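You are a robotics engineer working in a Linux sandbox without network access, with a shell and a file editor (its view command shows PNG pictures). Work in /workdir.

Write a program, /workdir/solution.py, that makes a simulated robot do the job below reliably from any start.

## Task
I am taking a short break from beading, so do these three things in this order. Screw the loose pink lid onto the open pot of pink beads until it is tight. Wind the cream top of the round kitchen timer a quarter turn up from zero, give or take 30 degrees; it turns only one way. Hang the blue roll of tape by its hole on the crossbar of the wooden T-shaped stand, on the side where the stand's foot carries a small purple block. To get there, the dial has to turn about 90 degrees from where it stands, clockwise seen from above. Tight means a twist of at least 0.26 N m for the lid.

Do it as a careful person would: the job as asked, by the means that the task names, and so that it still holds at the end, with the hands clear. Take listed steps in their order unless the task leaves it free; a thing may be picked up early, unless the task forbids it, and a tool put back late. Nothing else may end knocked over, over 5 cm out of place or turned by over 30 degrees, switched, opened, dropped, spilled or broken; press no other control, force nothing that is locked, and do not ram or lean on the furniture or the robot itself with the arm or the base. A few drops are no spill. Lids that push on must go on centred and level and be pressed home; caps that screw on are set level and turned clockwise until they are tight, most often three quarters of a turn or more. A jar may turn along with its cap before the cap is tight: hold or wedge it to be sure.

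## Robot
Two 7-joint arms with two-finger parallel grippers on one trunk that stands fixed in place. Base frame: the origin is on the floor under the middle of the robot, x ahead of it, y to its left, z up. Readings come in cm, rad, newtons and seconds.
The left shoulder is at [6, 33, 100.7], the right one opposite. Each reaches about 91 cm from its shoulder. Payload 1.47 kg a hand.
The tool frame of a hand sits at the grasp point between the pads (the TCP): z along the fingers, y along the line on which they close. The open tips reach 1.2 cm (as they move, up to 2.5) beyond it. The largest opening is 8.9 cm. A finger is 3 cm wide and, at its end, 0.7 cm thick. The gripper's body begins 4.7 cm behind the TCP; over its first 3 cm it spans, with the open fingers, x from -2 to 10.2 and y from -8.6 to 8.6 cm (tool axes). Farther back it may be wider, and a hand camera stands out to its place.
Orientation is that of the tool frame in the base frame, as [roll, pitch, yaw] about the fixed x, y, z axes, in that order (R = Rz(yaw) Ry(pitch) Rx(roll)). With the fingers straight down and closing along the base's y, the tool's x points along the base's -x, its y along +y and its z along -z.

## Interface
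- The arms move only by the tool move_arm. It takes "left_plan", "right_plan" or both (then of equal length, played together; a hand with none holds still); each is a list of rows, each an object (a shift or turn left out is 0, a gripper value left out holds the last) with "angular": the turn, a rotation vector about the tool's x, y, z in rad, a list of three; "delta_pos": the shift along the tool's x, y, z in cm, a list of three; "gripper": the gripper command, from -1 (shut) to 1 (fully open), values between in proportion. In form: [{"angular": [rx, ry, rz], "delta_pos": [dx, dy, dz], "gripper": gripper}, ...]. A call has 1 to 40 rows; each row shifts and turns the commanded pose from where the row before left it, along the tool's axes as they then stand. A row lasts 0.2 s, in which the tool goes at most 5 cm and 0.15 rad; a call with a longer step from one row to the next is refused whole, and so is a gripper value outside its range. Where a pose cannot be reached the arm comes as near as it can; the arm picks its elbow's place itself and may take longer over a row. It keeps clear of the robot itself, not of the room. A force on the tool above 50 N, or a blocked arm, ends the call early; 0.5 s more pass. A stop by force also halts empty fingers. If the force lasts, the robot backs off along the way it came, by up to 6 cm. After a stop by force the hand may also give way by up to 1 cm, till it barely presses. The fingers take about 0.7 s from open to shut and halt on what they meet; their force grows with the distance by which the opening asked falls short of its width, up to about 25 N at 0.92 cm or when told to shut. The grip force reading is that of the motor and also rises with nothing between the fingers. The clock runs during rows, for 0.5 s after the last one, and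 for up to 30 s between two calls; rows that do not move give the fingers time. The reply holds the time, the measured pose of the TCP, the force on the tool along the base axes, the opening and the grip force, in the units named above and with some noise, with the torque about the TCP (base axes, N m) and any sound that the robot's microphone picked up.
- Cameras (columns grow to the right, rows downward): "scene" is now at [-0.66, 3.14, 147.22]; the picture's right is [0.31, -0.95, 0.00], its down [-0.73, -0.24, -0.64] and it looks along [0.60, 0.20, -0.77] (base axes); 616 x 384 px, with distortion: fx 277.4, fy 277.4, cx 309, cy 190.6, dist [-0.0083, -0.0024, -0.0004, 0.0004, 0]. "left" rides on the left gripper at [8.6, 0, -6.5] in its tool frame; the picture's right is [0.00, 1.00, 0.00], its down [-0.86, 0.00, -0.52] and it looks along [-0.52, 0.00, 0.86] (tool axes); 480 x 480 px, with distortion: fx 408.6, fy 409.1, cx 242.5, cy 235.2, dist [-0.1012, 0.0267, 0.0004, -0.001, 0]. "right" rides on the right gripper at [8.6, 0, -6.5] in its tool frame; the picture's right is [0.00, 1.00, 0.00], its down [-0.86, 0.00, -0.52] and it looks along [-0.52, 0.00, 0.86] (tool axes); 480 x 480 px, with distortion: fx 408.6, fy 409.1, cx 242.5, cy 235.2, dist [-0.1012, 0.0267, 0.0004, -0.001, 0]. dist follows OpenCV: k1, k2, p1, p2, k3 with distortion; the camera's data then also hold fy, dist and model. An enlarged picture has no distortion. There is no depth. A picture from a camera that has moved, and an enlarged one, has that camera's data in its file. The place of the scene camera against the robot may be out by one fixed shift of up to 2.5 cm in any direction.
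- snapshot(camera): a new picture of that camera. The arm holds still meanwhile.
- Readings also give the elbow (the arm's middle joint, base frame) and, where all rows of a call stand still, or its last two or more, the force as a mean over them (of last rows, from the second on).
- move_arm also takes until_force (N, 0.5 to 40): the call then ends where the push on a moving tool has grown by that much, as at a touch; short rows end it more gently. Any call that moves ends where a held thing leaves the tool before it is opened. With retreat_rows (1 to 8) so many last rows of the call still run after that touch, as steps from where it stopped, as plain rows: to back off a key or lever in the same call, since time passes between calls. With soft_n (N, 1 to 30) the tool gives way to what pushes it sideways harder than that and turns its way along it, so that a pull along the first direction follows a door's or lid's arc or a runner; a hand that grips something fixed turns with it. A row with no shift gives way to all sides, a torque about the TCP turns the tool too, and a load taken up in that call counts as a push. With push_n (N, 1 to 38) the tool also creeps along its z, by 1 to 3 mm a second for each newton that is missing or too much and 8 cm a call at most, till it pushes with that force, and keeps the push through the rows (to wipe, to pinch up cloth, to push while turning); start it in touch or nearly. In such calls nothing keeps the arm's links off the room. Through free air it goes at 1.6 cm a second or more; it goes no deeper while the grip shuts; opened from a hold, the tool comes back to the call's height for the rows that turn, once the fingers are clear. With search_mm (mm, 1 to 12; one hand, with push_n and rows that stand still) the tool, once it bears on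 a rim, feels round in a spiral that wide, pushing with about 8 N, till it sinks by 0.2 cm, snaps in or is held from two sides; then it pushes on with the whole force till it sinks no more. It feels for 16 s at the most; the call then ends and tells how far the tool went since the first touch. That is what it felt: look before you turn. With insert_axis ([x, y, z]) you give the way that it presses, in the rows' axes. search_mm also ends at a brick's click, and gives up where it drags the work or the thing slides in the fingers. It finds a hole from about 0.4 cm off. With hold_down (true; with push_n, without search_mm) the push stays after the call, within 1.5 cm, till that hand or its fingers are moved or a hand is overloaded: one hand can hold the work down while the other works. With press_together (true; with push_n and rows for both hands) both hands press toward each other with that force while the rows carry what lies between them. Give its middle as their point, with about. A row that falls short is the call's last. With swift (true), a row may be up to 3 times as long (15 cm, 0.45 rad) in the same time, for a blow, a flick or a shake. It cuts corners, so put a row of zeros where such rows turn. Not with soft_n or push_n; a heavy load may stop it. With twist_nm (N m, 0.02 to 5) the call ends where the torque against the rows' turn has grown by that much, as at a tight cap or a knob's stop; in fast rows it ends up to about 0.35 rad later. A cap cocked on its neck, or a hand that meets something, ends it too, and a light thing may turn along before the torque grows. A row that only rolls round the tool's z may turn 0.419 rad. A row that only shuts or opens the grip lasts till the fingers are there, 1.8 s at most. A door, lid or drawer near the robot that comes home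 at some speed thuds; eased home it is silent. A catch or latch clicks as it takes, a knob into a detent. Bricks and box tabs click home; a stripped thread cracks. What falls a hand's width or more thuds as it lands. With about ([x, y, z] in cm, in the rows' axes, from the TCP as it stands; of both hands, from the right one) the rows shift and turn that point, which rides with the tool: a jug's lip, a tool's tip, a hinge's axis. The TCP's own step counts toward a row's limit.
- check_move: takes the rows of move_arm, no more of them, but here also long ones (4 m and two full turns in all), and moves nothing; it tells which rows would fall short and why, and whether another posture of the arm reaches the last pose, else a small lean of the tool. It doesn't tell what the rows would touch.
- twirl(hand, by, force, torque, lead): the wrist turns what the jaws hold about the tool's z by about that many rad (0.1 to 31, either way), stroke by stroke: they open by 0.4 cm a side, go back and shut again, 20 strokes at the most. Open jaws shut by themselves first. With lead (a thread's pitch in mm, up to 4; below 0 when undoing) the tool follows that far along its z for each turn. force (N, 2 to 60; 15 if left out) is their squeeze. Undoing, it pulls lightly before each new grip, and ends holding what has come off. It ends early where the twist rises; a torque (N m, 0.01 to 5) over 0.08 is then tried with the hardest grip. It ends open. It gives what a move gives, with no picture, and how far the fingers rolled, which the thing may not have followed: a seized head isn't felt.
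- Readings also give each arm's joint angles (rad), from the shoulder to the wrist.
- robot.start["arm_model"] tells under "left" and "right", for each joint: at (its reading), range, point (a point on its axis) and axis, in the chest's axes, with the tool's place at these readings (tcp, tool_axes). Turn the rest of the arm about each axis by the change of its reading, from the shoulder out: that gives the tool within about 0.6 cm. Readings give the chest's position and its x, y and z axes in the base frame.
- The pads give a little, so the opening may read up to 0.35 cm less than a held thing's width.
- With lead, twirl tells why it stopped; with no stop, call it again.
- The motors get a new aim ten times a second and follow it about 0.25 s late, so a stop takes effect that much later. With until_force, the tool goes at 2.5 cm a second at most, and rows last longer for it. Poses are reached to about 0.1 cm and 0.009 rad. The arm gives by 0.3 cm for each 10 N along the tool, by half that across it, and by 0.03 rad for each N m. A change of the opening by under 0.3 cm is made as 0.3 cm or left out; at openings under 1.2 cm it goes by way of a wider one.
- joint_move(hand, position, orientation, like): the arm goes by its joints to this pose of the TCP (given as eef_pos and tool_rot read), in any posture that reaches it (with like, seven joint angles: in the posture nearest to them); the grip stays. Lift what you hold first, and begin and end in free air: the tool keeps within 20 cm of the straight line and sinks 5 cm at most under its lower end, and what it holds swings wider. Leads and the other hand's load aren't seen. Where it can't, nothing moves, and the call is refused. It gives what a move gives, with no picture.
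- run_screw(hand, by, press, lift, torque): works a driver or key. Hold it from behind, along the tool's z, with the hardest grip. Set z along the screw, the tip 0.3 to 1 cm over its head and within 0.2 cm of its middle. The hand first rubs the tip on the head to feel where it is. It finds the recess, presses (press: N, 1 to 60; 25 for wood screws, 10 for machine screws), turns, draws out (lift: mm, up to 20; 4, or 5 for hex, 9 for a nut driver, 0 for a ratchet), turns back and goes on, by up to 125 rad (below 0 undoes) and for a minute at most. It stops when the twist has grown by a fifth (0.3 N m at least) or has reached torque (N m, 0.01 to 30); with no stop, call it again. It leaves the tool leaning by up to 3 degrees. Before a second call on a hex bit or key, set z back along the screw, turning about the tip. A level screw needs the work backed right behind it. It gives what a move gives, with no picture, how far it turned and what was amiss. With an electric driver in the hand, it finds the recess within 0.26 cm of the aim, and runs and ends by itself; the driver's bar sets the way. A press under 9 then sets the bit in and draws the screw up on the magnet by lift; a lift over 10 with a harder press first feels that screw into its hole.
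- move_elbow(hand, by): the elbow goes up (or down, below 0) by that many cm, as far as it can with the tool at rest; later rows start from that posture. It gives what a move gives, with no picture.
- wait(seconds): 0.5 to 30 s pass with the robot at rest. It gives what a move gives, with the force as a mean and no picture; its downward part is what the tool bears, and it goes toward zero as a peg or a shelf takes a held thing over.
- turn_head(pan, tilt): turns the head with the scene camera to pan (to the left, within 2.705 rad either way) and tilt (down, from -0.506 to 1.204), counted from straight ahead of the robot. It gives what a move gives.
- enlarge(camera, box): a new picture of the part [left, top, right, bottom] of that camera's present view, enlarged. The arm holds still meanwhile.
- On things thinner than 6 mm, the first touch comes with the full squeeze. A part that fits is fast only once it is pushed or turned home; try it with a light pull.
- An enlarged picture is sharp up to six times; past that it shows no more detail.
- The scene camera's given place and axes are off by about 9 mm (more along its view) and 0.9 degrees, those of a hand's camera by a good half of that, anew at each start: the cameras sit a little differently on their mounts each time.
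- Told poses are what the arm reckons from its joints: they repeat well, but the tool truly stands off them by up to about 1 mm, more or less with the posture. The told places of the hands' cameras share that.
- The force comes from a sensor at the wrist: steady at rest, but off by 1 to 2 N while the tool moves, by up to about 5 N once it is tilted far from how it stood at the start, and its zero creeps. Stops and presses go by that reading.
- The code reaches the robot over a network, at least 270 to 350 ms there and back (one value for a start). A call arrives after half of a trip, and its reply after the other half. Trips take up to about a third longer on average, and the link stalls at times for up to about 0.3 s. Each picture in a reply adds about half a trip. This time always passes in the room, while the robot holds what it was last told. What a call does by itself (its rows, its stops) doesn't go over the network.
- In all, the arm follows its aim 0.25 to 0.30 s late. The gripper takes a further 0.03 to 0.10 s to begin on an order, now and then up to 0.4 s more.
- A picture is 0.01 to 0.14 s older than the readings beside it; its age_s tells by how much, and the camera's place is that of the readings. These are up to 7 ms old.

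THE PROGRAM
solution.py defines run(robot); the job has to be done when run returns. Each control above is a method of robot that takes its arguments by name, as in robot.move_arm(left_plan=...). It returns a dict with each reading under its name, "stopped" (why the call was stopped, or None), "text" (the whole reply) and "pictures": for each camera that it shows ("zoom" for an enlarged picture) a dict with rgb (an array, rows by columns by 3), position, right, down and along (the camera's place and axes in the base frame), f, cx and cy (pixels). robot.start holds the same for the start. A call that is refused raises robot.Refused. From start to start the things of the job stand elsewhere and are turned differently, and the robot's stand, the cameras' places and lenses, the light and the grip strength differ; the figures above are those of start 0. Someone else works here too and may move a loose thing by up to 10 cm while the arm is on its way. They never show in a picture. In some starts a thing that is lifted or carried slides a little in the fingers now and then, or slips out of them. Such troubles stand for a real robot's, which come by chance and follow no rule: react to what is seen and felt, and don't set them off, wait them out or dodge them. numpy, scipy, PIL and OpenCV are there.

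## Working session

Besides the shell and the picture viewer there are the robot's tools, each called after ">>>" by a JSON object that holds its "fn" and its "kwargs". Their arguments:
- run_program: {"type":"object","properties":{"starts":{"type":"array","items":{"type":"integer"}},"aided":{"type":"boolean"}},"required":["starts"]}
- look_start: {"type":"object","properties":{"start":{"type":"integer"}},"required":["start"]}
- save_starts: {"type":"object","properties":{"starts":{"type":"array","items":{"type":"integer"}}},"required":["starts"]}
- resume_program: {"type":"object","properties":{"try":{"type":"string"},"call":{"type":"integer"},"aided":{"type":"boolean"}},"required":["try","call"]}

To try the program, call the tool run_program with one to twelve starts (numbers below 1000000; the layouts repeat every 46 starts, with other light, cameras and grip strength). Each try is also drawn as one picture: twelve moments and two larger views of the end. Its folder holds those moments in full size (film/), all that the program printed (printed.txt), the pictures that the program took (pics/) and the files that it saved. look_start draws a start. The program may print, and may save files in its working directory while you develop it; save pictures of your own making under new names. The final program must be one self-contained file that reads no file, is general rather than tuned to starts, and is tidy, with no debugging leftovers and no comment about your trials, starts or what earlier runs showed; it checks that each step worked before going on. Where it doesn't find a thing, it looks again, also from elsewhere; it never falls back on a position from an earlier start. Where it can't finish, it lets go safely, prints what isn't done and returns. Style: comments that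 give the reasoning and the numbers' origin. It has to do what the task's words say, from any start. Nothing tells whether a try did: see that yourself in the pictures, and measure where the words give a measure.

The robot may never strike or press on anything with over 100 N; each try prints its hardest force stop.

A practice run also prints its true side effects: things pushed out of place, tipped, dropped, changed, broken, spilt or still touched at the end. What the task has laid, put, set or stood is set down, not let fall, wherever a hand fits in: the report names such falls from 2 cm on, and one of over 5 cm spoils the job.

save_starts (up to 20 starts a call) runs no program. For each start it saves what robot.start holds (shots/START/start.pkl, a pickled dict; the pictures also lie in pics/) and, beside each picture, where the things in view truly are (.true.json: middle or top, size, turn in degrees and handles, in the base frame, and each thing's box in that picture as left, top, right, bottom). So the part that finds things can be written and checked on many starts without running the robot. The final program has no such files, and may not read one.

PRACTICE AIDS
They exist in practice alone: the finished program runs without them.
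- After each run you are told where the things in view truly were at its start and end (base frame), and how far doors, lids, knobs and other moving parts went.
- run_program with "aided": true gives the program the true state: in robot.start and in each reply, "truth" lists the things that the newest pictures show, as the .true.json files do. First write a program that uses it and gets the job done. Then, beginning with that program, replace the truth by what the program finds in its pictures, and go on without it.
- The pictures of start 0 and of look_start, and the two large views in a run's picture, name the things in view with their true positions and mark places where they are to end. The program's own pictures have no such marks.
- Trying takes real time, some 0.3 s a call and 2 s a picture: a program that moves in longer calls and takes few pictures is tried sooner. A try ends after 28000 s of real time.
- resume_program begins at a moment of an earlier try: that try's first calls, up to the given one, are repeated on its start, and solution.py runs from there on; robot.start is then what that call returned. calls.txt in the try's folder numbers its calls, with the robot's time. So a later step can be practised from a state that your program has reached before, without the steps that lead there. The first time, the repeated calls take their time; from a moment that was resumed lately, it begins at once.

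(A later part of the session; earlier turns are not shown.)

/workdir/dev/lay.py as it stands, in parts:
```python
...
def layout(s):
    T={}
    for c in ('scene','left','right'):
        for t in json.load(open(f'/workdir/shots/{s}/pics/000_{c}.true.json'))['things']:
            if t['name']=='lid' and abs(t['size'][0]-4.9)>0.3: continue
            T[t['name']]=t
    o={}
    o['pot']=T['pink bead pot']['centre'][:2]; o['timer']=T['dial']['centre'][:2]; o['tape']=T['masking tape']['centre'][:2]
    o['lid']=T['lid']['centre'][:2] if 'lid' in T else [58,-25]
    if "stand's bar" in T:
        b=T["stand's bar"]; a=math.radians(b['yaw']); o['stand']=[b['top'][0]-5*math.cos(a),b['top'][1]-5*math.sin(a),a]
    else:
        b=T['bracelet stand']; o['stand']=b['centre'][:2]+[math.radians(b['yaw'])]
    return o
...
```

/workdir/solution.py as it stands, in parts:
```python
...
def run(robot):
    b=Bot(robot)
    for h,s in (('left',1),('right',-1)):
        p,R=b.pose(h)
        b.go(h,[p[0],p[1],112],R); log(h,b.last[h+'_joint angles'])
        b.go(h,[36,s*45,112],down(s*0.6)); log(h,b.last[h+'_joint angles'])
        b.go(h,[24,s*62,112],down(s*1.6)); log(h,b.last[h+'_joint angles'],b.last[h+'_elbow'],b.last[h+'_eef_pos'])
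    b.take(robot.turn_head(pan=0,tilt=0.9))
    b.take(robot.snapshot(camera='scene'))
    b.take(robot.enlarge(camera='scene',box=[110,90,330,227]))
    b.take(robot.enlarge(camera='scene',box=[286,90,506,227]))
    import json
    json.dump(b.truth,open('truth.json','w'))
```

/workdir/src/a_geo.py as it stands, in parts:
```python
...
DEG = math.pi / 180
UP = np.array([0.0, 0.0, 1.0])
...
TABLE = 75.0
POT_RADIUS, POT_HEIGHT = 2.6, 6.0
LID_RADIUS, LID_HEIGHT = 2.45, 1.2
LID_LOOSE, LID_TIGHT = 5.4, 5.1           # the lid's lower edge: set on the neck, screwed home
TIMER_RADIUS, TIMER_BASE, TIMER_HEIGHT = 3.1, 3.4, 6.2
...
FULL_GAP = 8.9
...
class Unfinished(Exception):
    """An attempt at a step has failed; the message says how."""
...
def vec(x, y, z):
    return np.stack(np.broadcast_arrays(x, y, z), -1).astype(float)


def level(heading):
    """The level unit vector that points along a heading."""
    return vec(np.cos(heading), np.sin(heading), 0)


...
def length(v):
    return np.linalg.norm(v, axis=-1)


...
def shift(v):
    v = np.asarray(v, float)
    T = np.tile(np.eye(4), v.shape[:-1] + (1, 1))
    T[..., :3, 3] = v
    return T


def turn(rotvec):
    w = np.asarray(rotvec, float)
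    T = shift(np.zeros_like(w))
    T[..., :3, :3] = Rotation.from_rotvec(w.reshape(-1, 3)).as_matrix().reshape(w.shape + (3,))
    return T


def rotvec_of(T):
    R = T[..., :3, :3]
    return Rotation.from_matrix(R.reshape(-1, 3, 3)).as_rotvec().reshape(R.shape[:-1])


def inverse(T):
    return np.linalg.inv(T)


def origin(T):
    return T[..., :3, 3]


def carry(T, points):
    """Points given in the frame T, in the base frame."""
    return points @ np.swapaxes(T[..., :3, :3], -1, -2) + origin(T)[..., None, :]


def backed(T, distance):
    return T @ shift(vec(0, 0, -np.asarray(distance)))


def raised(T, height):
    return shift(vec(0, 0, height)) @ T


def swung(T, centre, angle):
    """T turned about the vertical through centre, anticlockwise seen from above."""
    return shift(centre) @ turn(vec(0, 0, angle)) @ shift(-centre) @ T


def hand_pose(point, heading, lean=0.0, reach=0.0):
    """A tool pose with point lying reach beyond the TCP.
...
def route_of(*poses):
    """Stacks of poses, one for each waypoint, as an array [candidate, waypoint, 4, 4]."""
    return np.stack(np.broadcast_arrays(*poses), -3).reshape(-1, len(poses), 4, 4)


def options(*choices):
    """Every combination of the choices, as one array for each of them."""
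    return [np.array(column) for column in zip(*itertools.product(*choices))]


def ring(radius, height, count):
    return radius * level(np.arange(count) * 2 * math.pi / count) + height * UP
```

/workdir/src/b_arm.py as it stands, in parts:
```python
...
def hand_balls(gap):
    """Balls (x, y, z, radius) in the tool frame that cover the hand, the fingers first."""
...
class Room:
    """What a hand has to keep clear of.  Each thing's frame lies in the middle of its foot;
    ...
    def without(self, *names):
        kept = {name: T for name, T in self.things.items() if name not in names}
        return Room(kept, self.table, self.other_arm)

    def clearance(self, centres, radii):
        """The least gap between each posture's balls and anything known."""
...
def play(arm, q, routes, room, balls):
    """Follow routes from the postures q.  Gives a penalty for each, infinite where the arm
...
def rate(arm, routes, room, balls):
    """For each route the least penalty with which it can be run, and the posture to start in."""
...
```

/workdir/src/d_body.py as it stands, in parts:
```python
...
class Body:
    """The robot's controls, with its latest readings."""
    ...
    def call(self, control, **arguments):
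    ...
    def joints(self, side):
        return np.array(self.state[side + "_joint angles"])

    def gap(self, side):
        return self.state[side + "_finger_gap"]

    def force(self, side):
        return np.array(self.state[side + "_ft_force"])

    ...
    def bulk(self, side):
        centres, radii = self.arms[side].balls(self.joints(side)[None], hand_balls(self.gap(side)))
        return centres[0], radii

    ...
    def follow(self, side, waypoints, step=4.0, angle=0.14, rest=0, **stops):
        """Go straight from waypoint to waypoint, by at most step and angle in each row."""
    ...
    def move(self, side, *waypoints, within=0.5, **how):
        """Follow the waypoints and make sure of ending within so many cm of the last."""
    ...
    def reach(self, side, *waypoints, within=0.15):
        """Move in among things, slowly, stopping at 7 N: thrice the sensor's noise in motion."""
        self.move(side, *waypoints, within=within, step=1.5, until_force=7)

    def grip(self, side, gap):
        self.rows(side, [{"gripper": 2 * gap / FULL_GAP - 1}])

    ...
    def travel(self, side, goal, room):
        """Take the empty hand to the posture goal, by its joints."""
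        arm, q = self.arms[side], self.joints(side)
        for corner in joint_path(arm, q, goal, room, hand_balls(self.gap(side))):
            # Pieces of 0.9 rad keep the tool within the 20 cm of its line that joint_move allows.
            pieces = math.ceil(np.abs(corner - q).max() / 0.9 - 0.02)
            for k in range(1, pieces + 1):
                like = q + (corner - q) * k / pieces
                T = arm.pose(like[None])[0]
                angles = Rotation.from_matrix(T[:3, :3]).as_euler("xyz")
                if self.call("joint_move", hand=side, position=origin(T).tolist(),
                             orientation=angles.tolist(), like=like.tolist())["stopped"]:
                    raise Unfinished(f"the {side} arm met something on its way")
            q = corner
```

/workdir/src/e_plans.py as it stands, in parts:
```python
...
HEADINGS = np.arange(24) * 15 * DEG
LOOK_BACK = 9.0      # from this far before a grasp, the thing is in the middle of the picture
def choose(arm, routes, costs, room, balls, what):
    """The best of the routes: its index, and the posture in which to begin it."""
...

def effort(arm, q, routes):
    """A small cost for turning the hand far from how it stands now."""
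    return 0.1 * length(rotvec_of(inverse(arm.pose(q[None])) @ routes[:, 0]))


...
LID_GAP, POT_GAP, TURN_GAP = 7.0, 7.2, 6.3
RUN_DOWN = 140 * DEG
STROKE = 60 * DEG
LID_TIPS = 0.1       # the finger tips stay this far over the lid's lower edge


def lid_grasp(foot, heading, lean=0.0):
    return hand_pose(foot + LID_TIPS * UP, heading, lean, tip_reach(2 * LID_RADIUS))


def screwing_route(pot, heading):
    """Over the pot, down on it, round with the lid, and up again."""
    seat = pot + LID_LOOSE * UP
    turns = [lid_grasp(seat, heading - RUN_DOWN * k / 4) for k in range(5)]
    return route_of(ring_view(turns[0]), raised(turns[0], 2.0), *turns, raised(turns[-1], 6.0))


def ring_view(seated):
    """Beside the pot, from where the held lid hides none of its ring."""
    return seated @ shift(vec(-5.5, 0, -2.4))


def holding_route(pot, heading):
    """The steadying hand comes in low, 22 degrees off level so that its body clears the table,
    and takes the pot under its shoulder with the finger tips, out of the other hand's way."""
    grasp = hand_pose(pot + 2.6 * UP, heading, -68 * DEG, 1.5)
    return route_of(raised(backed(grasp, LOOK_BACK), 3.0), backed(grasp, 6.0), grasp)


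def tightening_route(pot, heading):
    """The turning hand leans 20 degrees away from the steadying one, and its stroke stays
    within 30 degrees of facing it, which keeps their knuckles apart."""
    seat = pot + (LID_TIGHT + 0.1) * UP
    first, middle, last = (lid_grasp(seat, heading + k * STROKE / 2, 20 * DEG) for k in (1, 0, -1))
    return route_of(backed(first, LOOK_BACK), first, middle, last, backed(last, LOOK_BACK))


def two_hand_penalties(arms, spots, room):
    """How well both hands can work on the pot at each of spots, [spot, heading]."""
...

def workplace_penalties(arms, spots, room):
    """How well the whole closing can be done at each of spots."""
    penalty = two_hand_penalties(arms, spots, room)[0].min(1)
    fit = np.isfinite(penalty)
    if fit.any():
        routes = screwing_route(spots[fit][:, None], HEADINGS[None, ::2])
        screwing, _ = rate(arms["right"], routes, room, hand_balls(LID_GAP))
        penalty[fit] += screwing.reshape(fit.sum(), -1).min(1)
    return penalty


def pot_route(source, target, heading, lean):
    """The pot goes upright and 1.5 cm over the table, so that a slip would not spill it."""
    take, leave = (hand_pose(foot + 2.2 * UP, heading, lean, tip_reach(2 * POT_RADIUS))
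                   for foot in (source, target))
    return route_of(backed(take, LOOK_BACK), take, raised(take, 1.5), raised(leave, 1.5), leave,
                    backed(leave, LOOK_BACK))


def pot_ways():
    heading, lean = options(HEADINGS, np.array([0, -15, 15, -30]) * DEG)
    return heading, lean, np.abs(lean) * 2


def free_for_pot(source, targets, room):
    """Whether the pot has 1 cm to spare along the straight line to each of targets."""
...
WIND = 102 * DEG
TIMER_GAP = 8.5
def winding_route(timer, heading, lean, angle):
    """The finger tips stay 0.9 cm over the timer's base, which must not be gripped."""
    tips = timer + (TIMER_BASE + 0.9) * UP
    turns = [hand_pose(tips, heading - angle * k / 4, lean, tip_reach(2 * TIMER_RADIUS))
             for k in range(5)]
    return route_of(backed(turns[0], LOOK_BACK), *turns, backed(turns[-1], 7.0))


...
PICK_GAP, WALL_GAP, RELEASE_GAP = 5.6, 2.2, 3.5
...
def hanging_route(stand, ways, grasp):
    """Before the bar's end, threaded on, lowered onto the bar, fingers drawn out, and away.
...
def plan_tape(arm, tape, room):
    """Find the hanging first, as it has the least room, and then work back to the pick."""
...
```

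```bash
cd /workdir && python3 - <<'E'
s=open('src/e_plans.py').read()
s=s.replace("seat = pot + (LID_TIGHT + 0.1) * UP","seat = pot + (LID_TIGHT + 0.25) * UP")
s=s.replace('''def effort(arm, q, routes):
    """A small cost for turning the hand far from how it stands now."""
    return 0.1 * length(rotvec_of(inverse(arm.pose(q[None])) @ routes[:, 0]))
''','''def viewing(point, heading, lean, distance):
    """A tool pose from which the hand's camera has point in its middle, at that distance."""
    in_tool = vec(8.6, 0, -6.5) + distance * vec(-0.52, 0, 0.86)
    return hand_pose(point, heading, lean) @ shift(-in_tool)


def circling_route(point, heading, lean, near):
    """Four views that differ in side, slant and distance, to tell how the camera sits."""
    views = ((50, 0, 10), (15, -20, 0), (-15, 5, 1), (-50, -15, 6))
    return route_of(*(viewing(point, heading + swing * DEG, lean + slant * DEG, near + more)
                      for swing, slant, more in views))
''')
s=s.replace('''def ring_view(seated):''','''def lid_route(lid, pot, heading, swing):
    """Pick the lid up, and on to the pot at the height of the look at its ring."""
    pick, screwing = lid_grasp(lid, heading), screwing_route(pot, heading + swing)
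    lifted = raised(pick, screwing[:, 0, 2, 3] - pick[..., 2, 3])
    return np.concatenate([route_of(backed(pick, LOOK_BACK), pick, lifted), screwing], 1)


def ring_view(seated):''')
open('src/e_plans.py','w').write(s)
E
cat > src/f_job.py <<'E'
# --------------------------------------------------------------------------- the job

class Job:
    def __init__(self, robot):
        self.body = Body(robot)
        self.eyes = Eyes(self.body)
        self.arms = self.body.arms
        self.things = {}
        self.table = None
        self.lid_on = False
        self.pot_home = None
        self.wound = 0.0
        self.put_back = {}       # for a hand that holds something: the way back to the table

    # ----- keeping track of things

    def room(self, side):
        other = "left" if side == "right" else "right"
        return Room(self.things, self.table, self.body.bulk(other))

    def place(self, name):
        return origin(self.things[name])

    def model(self, name):
        return "closed pot" if name == "pot" and self.lid_on else name

    def park(self, side):
        """Take the hand out of the head camera's view, beside its own shoulder."""
        outward = 1 if side == "left" else -1
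        goal = hand_pose(vec(24, 62 * outward, 112), 60 * DEG * outward)
        if length(origin(self.body.pose(side)) - origin(goal)) > 2.0:
            _, posture = choose(self.arms[side], route_of(goal), 0, Room({}), hand_balls(FULL_GAP),
                                "park")
            self.body.travel(side, posture, self.room(side))

    def leave_start(self):
        """Nothing is known of the table yet, so both hands go aside at their greatest height."""
        for side, outward in (("left", 1), ("right", -1)):
            start = self.body.pose(side)
            high = raised(start, max(112 - start[2, 3], 0))
            aside = swung(shift(vec(34, 50 * outward, high[2, 3]) - origin(high)) @ high,
                          vec(34, 50 * outward, 0), 0.6 * outward)
            self.body.follow(side, [high, aside])

    def survey(self, *names):
        for side in self.arms:
            self.park(side)
        found = self.eyes.survey([self.model(name) for name in names], self.things)
        self.things.update(zip(names, found))

    def look(self, side, name):
        """Measure a thing with the hand's camera.  Gives how far it is from where it was thought
        to be, or None if it is not in view."""
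        seen = self.eyes.close_up(side, self.model(name), self.things[name])
        if seen is None:
            return None
        moved = length(origin(seen) - self.place(name))
        self.things[name] = seen
        return moved

    def approach(self, side, name, routes_for, costs, gap, room=None):
        """Go to the start of the best of the routes and look at the thing from there.  Someone
        may have moved it meanwhile, so this goes on until it is seen where the hand is.
        Gives the route's index."""
        arm, balls = self.arms[side], hand_balls(gap)
        for _ in range(4):
            others = (room or self.room(side)).without(name)
            best, posture = choose(arm, routes_for(self.place(name)), costs, others, balls,
                                   f"work on the {name}")
            if abs(self.body.gap(side) - gap) > 0.3:
                self.body.grip(side, gap)
            self.body.travel(side, posture, self.room(side))
            moved = self.look(side, name)
            if moved is None:
                raise Unfinished(f"the {name} is not where it was")
            route = routes_for(self.place(name))[best]
            onward = route_of(self.body.pose(side), *route)
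            if moved < 2.5 and np.isfinite(
                    play(arm, self.body.joints(side)[None], onward, others, balls)[0][0]):
                return best
        raise Unfinished(f"the {name} does not stay in its place")

    def calibrate(self, side, name, near):
        """Find how the hand's camera sits, from four views of one round thing."""
        heading, lean = options(HEADINGS, (0, 15 * DEG, -15 * DEG))

        def routes_for(place):
            return circling_route(place + UP, heading, lean, near)

        best = self.approach(side, name, routes_for, np.abs(lean), FULL_GAP)
        pictures = []
        for view in routes_for(self.place(name))[best]:
            self.body.move(side, view)
            pictures.append(self.eyes.snapshot(side))
        self.things[name] = self.eyes.calibrate(side, name, pictures, self.things[name])

    def get_ready(self):
        self.survey("stand", "pot", "lid", "timer", "tape")
        self.calibrate("right", "lid", 16.0)
        self.calibrate("left", "tape", 22.0)
        for side in self.arms:
            self.park(side)
        self.eyes.align_head({name: self.things[name] for name in ("lid", "tape")})
        self.survey("stand", "pot", "timer")
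        self.table = self.eyes.table(self.things)

    def let_go(self):
        """Set down what is held, open both hands and draw them back."""
        for side in ("right", "left"):
            try:
                if side in self.put_back and self.body.gap(side) > 1.0:
                    *way, down = self.put_back[side]
                    self.body.follow(side, way + [raised(down, 1.5)])
                    self.body.follow(side, [raised(down, -0.5)], step=0.5, until_force=4)
            except Unfinished as trouble:
                print(f"While setting down: {trouble}.")
            self.put_back.pop(side, None)
            pose = self.body.pose(side)
            if pose[2, 3] < TABLE + 10:
                self.body.grip(side, min(self.body.gap(side) + 2.0, FULL_GAP))
                self.body.follow(side, [backed(pose, 5.0), raised(backed(pose, 8.0), 3.0)],
                                 step=2.0)

    # ----- the pot

    def move_pot(self, target):
        heading, lean, costs = pot_ways()

        def routes_for(place):
            return pot_route(place, target, heading, lean)

        best = self.approach("right", "pot", routes_for, costs, POT_GAP)
        if self.pot_home is None:
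            self.pot_home = self.place("pot").copy()
        if not free_for_pot(self.place("pot"), target[None], self.room("right").without("pot"))[0]:
            raise Unfinished("the pot's way is not free")
        _, take, lifted, over, leave, away = routes_for(self.place("pot"))[best]
        self.body.reach("right", take)
        self.body.grasp("right", 2 * POT_RADIUS, "pot")
        self.body.move("right", lifted, over, step=2.0)
        self.body.follow("right", [raised(leave, -0.3)], step=0.3, until_force=3)
        self.body.grip("right", POT_GAP)
        self.body.move("right", away, step=2.5)
        self.things["pot"] = shift(target)
        moved = self.look("right", "pot")
        if moved is None or moved > 2.0:
            raise Unfinished("the pot does not stand where it was put")

    def make_room(self, here, anywhere):
        """Move the pot to the nearest good spot unless the work can be done where it stands.
        here and anywhere give the penalties of spots for the work."""
        room = Room(self.things, self.table).without("pot")
        source = self.place("pot")
        if here(self.arms, source[None], room.without("lid"))[0] < 3.0:
            return
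        x, y = options(np.arange(30, 72, 2.5), np.arange(-46, 14, 2.5))
        spots = vec(x, y, TABLE)
        spots = spots[self.table.to_unusable(spots) > POT_RADIUS + 2.5]
        spots = spots[room.clearance(spots[:, None] + 3.5 * UP, POT_RADIUS) > 3.0]
        spots = spots[free_for_pot(source, spots, room)]
        spots = spots[np.argsort(length(spots - source))]
        costs = np.full(len(spots), np.inf)
        for first in range(0, len(spots), 40):
            some = spots[first:first + 40]
            costs[first:first + 40] = (anywhere(self.arms, some, room.without("lid"))
                                       + 0.1 * length(some - source))
            if costs.min() < 1.5 + 0.1 * length(some[-1] - source):
                break
        staying = here(self.arms, source[None], room.without("lid"))[0]
        if len(spots) and costs.min() < staying:
            self.move_pot(spots[np.argmin(costs)])
        elif not np.isfinite(staying):
            raise Unfinished("there is no place where the hands can work on the pot")

    def put_lid_on(self):
        body = self.body
        self.make_room(screwing_penalties, workplace_penalties)
        self.approach("right", "pot", lambda pot: screwing_route(pot, HEADINGS), 0, LID_GAP)
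        heading, swing = options(HEADINGS, np.array([0, 45, -45, 90, -90]) * DEG)

        def routes_for(lid):
            return lid_route(lid, self.place("pot"), heading, swing)

        best = self.approach("right", "lid", routes_for, 0.5 * np.abs(swing), LID_GAP,
                             self.room("right").without("pot"))
        _, pick, lifted, view, *_ = routes_for(self.place("lid"))[best]
        body.reach("right", pick, within=0.1)
        body.grasp("right", 2 * LID_RADIUS, "lid")
        in_hand = inverse(body.pose("right")) @ self.things["lid"]
        self.put_back["right"] = [lifted, pick]
        body.move("right", lifted, view)
        self.seat_lid(in_hand, heading[best] + swing[best])

        # The push keeps the pot from spinning: at 14 N the table holds twice the thread's drag.
        seated, pot = body.pose("right"), self.place("pot")
        body.follow("right", [swung(seated, pot, -RUN_DOWN * k / 10) for k in range(1, 11)],
                    angle=0.25 / 1.7, push_n=14)
        del self.put_back["right"], self.things["lid"]
        self.lid_on = True
        body.grip("right", LID_GAP)
        body.move("right", raised(body.pose("right"), LOOK_BACK), step=2.5, within=1.0)
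        if self.look("right", "pot") is None:
            raise Unfinished("the lid does not sit on the pot")

    def seat_lid(self, in_hand, heading):
        """Set the held lid on the pot's neck.  It goes on only if it is centred to about 2 mm,
        so lid and pot are measured in one picture, where the camera's errors cancel."""
        body = self.body
        for _ in range(3):
            pot, lid = self.eyes.lid_and_pot(body.pose("right") @ in_hand, self.things["pot"])
            self.things["pot"] = pot
            held = body.pose("right")
            seated = shift(origin(pot) + LID_LOOSE * UP - origin(lid)) @ held
            body.move("right", raised(seated, held[2, 3] - seated[2, 3]), raised(seated, 1.2),
                      within=0.06, step=2.0)
            touched = body.follow("right", [raised(seated, -0.6)], step=0.2, until_force=3)
            # Off centre, it lands on the rim, 0.55 cm higher.
            height = body.pose("right")[2, 3] - seated[2, 3]
            print("seat", round(height, 2), bool(touched))
            if touched and abs(height) < 0.3:
                return
            body.move("right", raised(seated, 2.4), ring_view(lid_grasp(
                origin(pot) + LID_LOOSE * UP, heading)), step=2.0)
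        raise Unfinished("the lid does not go onto the neck")

    def tighten_lid(self):
        body = self.body
        self.make_room(lambda *where: two_hand_penalties(*where)[0].min(1), workplace_penalties)
        self.park("right")
        room = Room(self.things, self.table).without("pot")
        penalties, headings = two_hand_penalties(self.arms, self.place("pot")[None], room)
        heading = headings[self.approach(
            "left", "pot", lambda pot: holding_route(pot, headings), penalties[0], POT_GAP)]
        body.reach("left", *holding_route(self.place("pot"), heading)[0, 1:])
        body.grasp("left", 2 * POT_RADIUS, "pot")

        # The hands are meant to work close together, so only the left arm's links count here.
        centres, radii = body.bulk("left")
        room = Room(self.things, self.table, (centres[-9:], radii[-9:]))
        self.approach("right", "pot", lambda pot: tightening_route(pot, heading), 0, TURN_GAP, room)
        pot = self.place("pot")
        _, first, middle, *_ = tightening_route(pot, heading)[0]
        twist = 0.0
        for stroke in range(7):
            if stroke:
                body.move("right", middle, first, within=0.12, step=0.5)
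            else:
                body.reach("right", first, within=0.12)
            unloaded = body.twist("right", pot)
            body.grasp("right", 2 * LID_RADIUS, "lid")
            turned = twist = 0.0
            while turned < STROKE - 0.01 and twist < TIGHT:
                # Once the lid bears, its twist grows by 0.015 N m a degree.
                turned += (10 if twist < 0.1 else 4) * DEG
                if body.follow("right", [swung(first, pot, -turned)], angle=0.09, rest=2):
                    raise Unfinished("the hand met something while turning the lid")
                twist = body.twist("right", pot) - unloaded
                log("stroke", stroke, round(turned / DEG), round(twist, 3), body.gap("right"),
                    body.force("right"), round(body.twist("left", pot), 3))
            body.grip("right", TURN_GAP)
            if twist >= TIGHT:
                break
        body.move("right", backed(body.pose("right"), LOOK_BACK), step=2.5, within=1.0)
        on_pot = self.look("right", "pot") is not None
        body.grip("left", POT_GAP)
        body.move("left", *holding_route(pot, heading)[0, 1::-1], step=2.5)
        if twist < TIGHT or not on_pot:
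            raise Unfinished("the lid has not come tight")
        print("tight", stroke, round(turned / DEG), round(twist, 2))

    def close_pot(self):
        if not self.lid_on:
            self.put_lid_on()
        self.tighten_lid()

    def return_pot(self):
        if self.pot_home is not None and length(self.place("pot") - self.pot_home) > 2.0:
            self.park("left")
            self.move_pot(self.pot_home)

    # ----- the timer

    def wind_timer(self):
        body = self.body
        self.survey("timer", "stand")
        heading, lean = options(HEADINGS, np.array([0, -12, 12, -24, 24]) * DEG)
        costs = 5 * np.abs(lean)
        while self.wound < WIND - 5 * DEG:
            # One stroke if either arm has room for it, else shorter ones.
            choices = []
            for share, side in itertools.product((1, 2, 3), ("right", "left")):
                angle = min(WIND - self.wound, WIND / share)
                penalty, _ = rate(self.arms[side],
                                  winding_route(self.place("timer"), heading, lean, angle),
                                  self.room(side).without("timer"), hand_balls(TIMER_GAP))
                choices.append(((penalty + costs).min() + 3 * share, side, angle))
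            _, side, angle = min(choices)
            self.park("left" if side == "right" else "right")

            def routes_for(timer):
                return winding_route(timer, heading, lean, angle)

            best = self.approach(side, "timer", routes_for, costs, TIMER_GAP)
            timer = self.place("timer")
            body.reach(side, routes_for(timer)[best, 1])
            unloaded = body.force(side)[2]
            body.grasp(side, 2 * TIMER_RADIUS - 0.1, "timer")

            # Unpressed, the whole timer turns along.  The dial takes 0.02 N m, and 3.5 N about
            # balance that, so it is pressed on the table with over twice as much.
            for _ in range(5):
                missing = 10.0 - (body.force(side)[2] - unloaded)
                if missing < 2.0:
                    break
                body.follow(side, [raised(body.pose(side), -0.03 * missing)], rest=2)
            else:
                raise Unfinished("the timer does not bear on the table")
            pressed = body.pose(side)
            log("press", body.force(side)[2] - unloaded)
            stopped = body.follow(side, [swung(pressed, timer, -angle * k / 8) for k in range(1, 9)],
                                  angle=0.12, rest=2)
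            self.wound -= rotvec_of(body.pose(side) @ inverse(pressed))[2]
            print("wound", side, round(lean[best] / DEG), round(self.wound / DEG),
                  round(body.force(side)[2] - unloaded, 1), round(body.twist(side, timer), 3))
            body.grip(side, TIMER_GAP)
            body.move(side, backed(body.pose(side), 7.0), step=2.5, within=1.0)
            if stopped:
                raise Unfinished("the hand met something while winding")

    # ----- the tape

    def hang_tape(self):
        body, arm = self.body, self.arms["left"]
        self.survey("stand", "tape", "timer")
        heading, lean = options(HEADINGS, np.array([-10, 5, 20]) * DEG)

        def views_of(stand):
            return route_of(viewing(stand + 9 * UP, heading, lean, 34.0))

        self.approach("left", "stand", views_of, np.abs(lean + 10 * DEG), FULL_GAP)
        body.grip("left", PICK_GAP)
        for _ in range(3):
            plan = plan_tape(arm, shift(self.place("tape")), self.room("left").without("tape"))
            body.travel("left", plan.posture, self.room("left"))
            moved = self.look("left", "tape")
            if moved is None:
                raise Unfinished("the tape is not where it was")
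            if moved < 2.0:
                break
        else:
            raise Unfinished("the tape does not stay in its place")
        tape = shift(self.place("tape"))
        pick = tape @ plan.pick
        body.move("left", backed(pick, 6.0))
        body.reach("left", pick)
        body.grasp("left", WALL_GAP + 0.1, "tape")
        log("tape gap", body.gap("left"), plan.cost)
        way = [raised(pick, 9.0), *plan.carry[1:]]
        self.put_back["left"] = way[::-1] + [pick]
        body.move("left", *way, step=4.8, angle=0.148)

        held = body.pose("left")
        tape, stand = self.eyes.tape_and_stand(held @ inverse(plan.grasp), self.things["stand"])
        grasp = inverse(tape) @ held
        before, threaded, lowered, drawn, away = hanging_route(stand, plan.way, grasp)[0]
        body.move("left", before, within=0.3)
        body.move("left", threaded, step=1.0, until_force=4)
        touched = body.follow("left", [raised(lowered, -0.5)], step=0.5, until_force=2.5)
        print("hang", round(plan.cost, 1), bool(touched), (origin(body.pose("left")) - origin(lowered)).round(2))
        del self.put_back["left"]
        rest = shift(origin(body.pose("left")) - origin(lowered) + 0.15 * UP)
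        body.grip("left", RELEASE_GAP)
        body.move("left", rest @ drawn, rest @ away, step=1.5)
        del self.things["tape"]
        self.park("left")
        if not self.eyes.tape_hangs(stand):
            raise Unfinished("the tape is not on the bar")


def run(robot):
    job = Job(robot)
    job.leave_start()
    for step in (job.get_ready, job.close_pot, job.return_pot, job.wind_timer, job.hang_tape):
        try:
            step()
            log("done", step.__name__, job.body.state["time_s"])
        except Unfinished as trouble:
            print(f"{step.__name__}: {trouble}")
            job.let_go()
            return
E
python3 - <<'E'
s=open('/workdir/src/e_plans.py').read()
old=s[s.index("def workplace_penalties"):s.index("def pot_route")]
new='''def screwing_penalties(arms, spots, room):
    routes = screwing_route(spots[:, None], HEADINGS[None, ::2])
    return rate(arms["right"], routes, room, hand_balls(LID_GAP))[0].reshape(len(spots), -1).min(1)


def workplace_penalties(arms, spots, room):
    """How well the whole closing can be done at each of spots."""
    penalty = two_hand_penalties(arms, spots, room)[0].min(1)
    fit = np.isfinite(penalty)
    if fit.any():
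        penalty[fit] += screwing_penalties(arms, spots[fit], room)
    return penalty


'''
s=s.replace(old,new).replace("STROKE = 60 * DEG\n","STROKE = 60 * DEG\nTIGHT = 0.38         # N m: the 0.26 asked for, with half as much again for the sensor's errors\n")
open('/workdir/src/e_plans.py','w').write(s)
E
cat > dev/stub_eyes.py <<'E'
import pickle
def log(*a):
    with open('log.txt','a') as f: print(*a,file=f)
class StubTable:
    def __init__(s,edge): s.edge=edge
    def to_clutter(s,p): return np.full(p.shape[:-1],50.0)
    def to_unusable(s,p): return p[...,0]-s.edge
class Eyes:
    def __init__(s,body):
        s.body=body; s.n=0; s.truth={}; s.take(body.state)
        body.call('turn_head',pan=0,tilt=0.9)
    def take(s,rep):
        now={}
        for t in rep.get('truth',[]) or []:
            if t['name']=='lid' and abs(t['size'][0]-4.9)>0.3: continue
            now[t['name']]=t
        s.truth.update(now); return now
    def shot(s,tag,cam,box=None):
        rep=s.body.call('snapshot',camera=cam) if box is None else s.body.call('enlarge',camera=cam,box=box)
        pic=rep['pictures'][cam if box is None else 'zoom']; now=s.take(rep); s.n+=1
        pickle.dump(dict(pic=pic,now=now,truth=s.truth,cam=cam,zoom=box is not None,tool=None if cam=='scene' else s.body.pose(cam),gap=None if cam=='scene' else s.body.gap(cam)),open('d%02d_%s_%s.pkl'%(s.n,cam,tag.replace(' ','-')),'wb'))
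        return pic
    def true(s,name):
        T=s.truth
        if name=='stand':
            if "stand's bar" in T:
                b=T["stand's bar"]; a=b['yaw']*DEG; p=np.array(b['top'])-5*level(a)
            else: b=T['bracelet stand']; a=b['yaw']*DEG; p=b['centre']
            return shift([p[0],p[1],TABLE])@turn([0,0,a])
        k={'pot':'pink bead pot','closed pot':'pink bead pot','lid':'lid','timer':'dial','tape':'masking tape'}[name]
        return shift([*T[k]['centre'][:2],TABLE])
    def zoom(s,tag,over,p,r):
        d=(p-over['position'])@np.array([over['right'],over['down'],over['along']]).T
        u,v=over['cx']+over['f']*d[0]/d[2],over['cy']+over['f']*d[1]/d[2]; h=over['f']*r/d[2]
        return s.shot(tag,'scene',[int(max(0,u-1.6*h)),int(max(0,v-h)),int(min(616,u+1.6*h)),int(min(384,v+h))])
    def survey(s,names,things):
        over=s.shot('over','scene')
        for n in names:
            s.zoom(n,over,origin(s.true(n))+(10 if n=='stand' else 2)*UP,17 if n=='stand' else 11)
        return [s.true(n) for n in names]
    def snapshot(s,side): return s.shot('calib',side)
    def close_up(s,side,name,guess):
        s.shot(name,side); T=s.true(name); log('look',name,(origin(T)-origin(guess)).round(1),s.body.state['time_s']); return T
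    def calibrate(s,side,name,pics,guess): return s.true(name)
    def align_head(s,things): pass
    def table(s,things): return StubTable(origin(things['lid'])[0]-14)
    def lid_and_pot(s,lid,pot):
        s.shot('lidpot','right'); c=np.array(s.truth['lid']['centre'])-0.6*UP; log('lid in hand',(c-origin(lid)).round(2),s.truth['lid'].get('tilt'))
        return s.true('pot'),shift(c)
    def tape_and_stand(s,tape,stand):
        s.shot('tapestand','left'); t=s.truth['masking tape']; d=np.array(t['centre'])-carry(tape,1.25*UP[None])[0]; log('tape in hand',d.round(2),t.get('tilt'),np.arccos(abs(tape[2,2]))/DEG)
        over=s.shot('overheld','scene'); s.zoom('standheld',over,origin(stand)+10*UP,17)
        log('stand moved',(origin(s.true('stand'))-origin(stand)).round(1))
        return shift(d)@tape,s.true('stand')
    def tape_hangs(s,stand):
        over=s.shot('over','scene'); s.zoom('hung',over,origin(stand)+10*UP,17)
        t=s.truth['masking tape']; c=carry(inverse(stand),np.array([t['centre']]))[0]; print('tape at',c.round(1),t.get('tilt'))
        return abs(c[2]-14)<1 and 1<c[0]<8
E
cat > build.sh <<'E'
#!/bin/bash
# ./build.sh [files to put in place of the vision part / after it]
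cd /workdir
if [ "$1" = stub ]; then cat src/a_geo.py src/b_arm.py dev/stub_eyes.py src/d_body.py src/e_plans.py src/f_job.py > solution.py
else cat src/a_geo.py src/b_arm.py src/c_vision.py src/d_body.py src/e_plans.py src/f_job.py "$@" > solution.py; fi
python3 -m py_compile solution.py && wc -l solution.py
E
chmod +x build.sh; ./build.sh stub
```

```text
1219 solution.py
```

>>> {"fn": "run_program", "kwargs": {"starts": [0], "aided": true}}

```text
start 0: the program ran to its end; ended at 124 s after 74 calls; force stops 0; side effects: none; picture: runs/015_start0/film.png
truly, at the start (base frame, cm): pink bead pot middle [56.8, -11.0, 78.0], turned -99.0 degrees; dial middle [78.0, -23.6, 79.8], turned to 0.0 degrees (shut 0.0, open 355.0); masking tape middle [55.3, 37.9, 76.2], turned 43.0 degrees; stand's bar top [70.7, 18.2, 92.8], turned -126.0 degrees; lid middle [58.0, -20.0, 75.6], turned -90.0 degrees
truly, at the end (base frame, cm): pink bead pot middle [57.1, -10.9, 78.0], turned -111.0 degrees; dial middle [78.0, -23.6, 79.8], turned to 0.0 degrees (shut 0.0, open 355.0); masking tape middle [55.3, 37.9, 76.2], turned 43.0 degrees; stand's bar top [70.7, 18.2, 92.8], turned -126.0 degrees
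truly, parts that move: dial turns from 0 (shut) to 355 (open) degrees: 0 at the start, 0 to 0 on the way, 0 at the end; tool drawer slides from 0 (shut) to 280 (open) mm: 0 at the start, 0 to 0 on the way, 0 at the end; band drawer slides from 0 (shut) to 280 (open) mm: 0 at the start, 0 to 0 on the way, 0 at the end
seat 0.08 True
close_pot: found no free way for the arm
```

```bash
cd /workdir; cat runs/015_start0/log.txt; awk '{printf "%s:%s:%s ", $1,$2,$4}' runs/015_start0/calls.txt
```

```text
look lid [0. 0. 0.] 36.8
look tape [0. 0. 0.] 54.4
done get_ready 72.4
look pot [0. 0. 0.] 86.1
look lid [0. 0. 0.] 91.0
lid in hand [-0.    0.03  0.04] 0
look closed pot [0.3 0.1 0. ] 116.2
1:1.4:turn_head 2:4.3:move_arm 3:8.2:move_arm 4:10.1:joint_move 5:12.0:joint_move 6:13.9:joint_move 7:15.8:joint_move 8:17.8:joint_move 9:19.7:joint_move 10:22.4:joint_move 11:24.3:joint_move 12:24.7:snapshot 13:25.2:enlarge 14:25.8:enlarge 15:26.4:enlarge 16:26.9:enlarge 17:27.5:enlarge 18:31.0:joint_move 19:33.2:joint_move 20:35.3:joint_move 21:36.8:joint_move 22:37.2:snapshot 23:38.7:move_arm 24:39.0:snapshot 25:41.3:move_arm 26:41.8:snapshot 27:44.0:move_arm 28:44.4:snapshot 29:47.4:move_arm 30:47.7:snapshot 31:50.3:joint_move 32:52.5:joint_move 33:54.4:joint_move 34:54.8:snapshot 35:56.2:move_arm 36:56.6:snapshot 37:58.9:move_arm 38:59.3:snapshot 39:61.6:move_arm 40:62.0:snapshot 41:64.3:move_arm 42:64.7:snapshot 43:67.7:joint_move 44:69.7:joint_move 45:72.4:joint_move 46:72.8:snapshot 47:73.3:enlarge 48:74.0:enlarge 49:74.5:enlarge 50:77.1:move_arm 51:79.0:joint_move 52:80.9:joint_move 53:82.8:joint_move 54:84.7:joint_move 55:86.1:joint_move 56:86.5:snapshot 57:89.5:joint_move 58:91.0:joint_move 59:91.4:snapshot 60:96.2:move_arm 61:98.3:move_arm 62:100.2:move_arm 63:100.6:snapshot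 64:102.5:move_arm 65:103.7:move_arm 66:106.4:move_arm 67:111.3:move_arm 68:113.3:move_arm 69:115.0:move_arm 70:116.2:move_arm 71:116.6:snapshot 72:118.5:joint_move 73:121.1:joint_move 74:123.5:move_arm 
```

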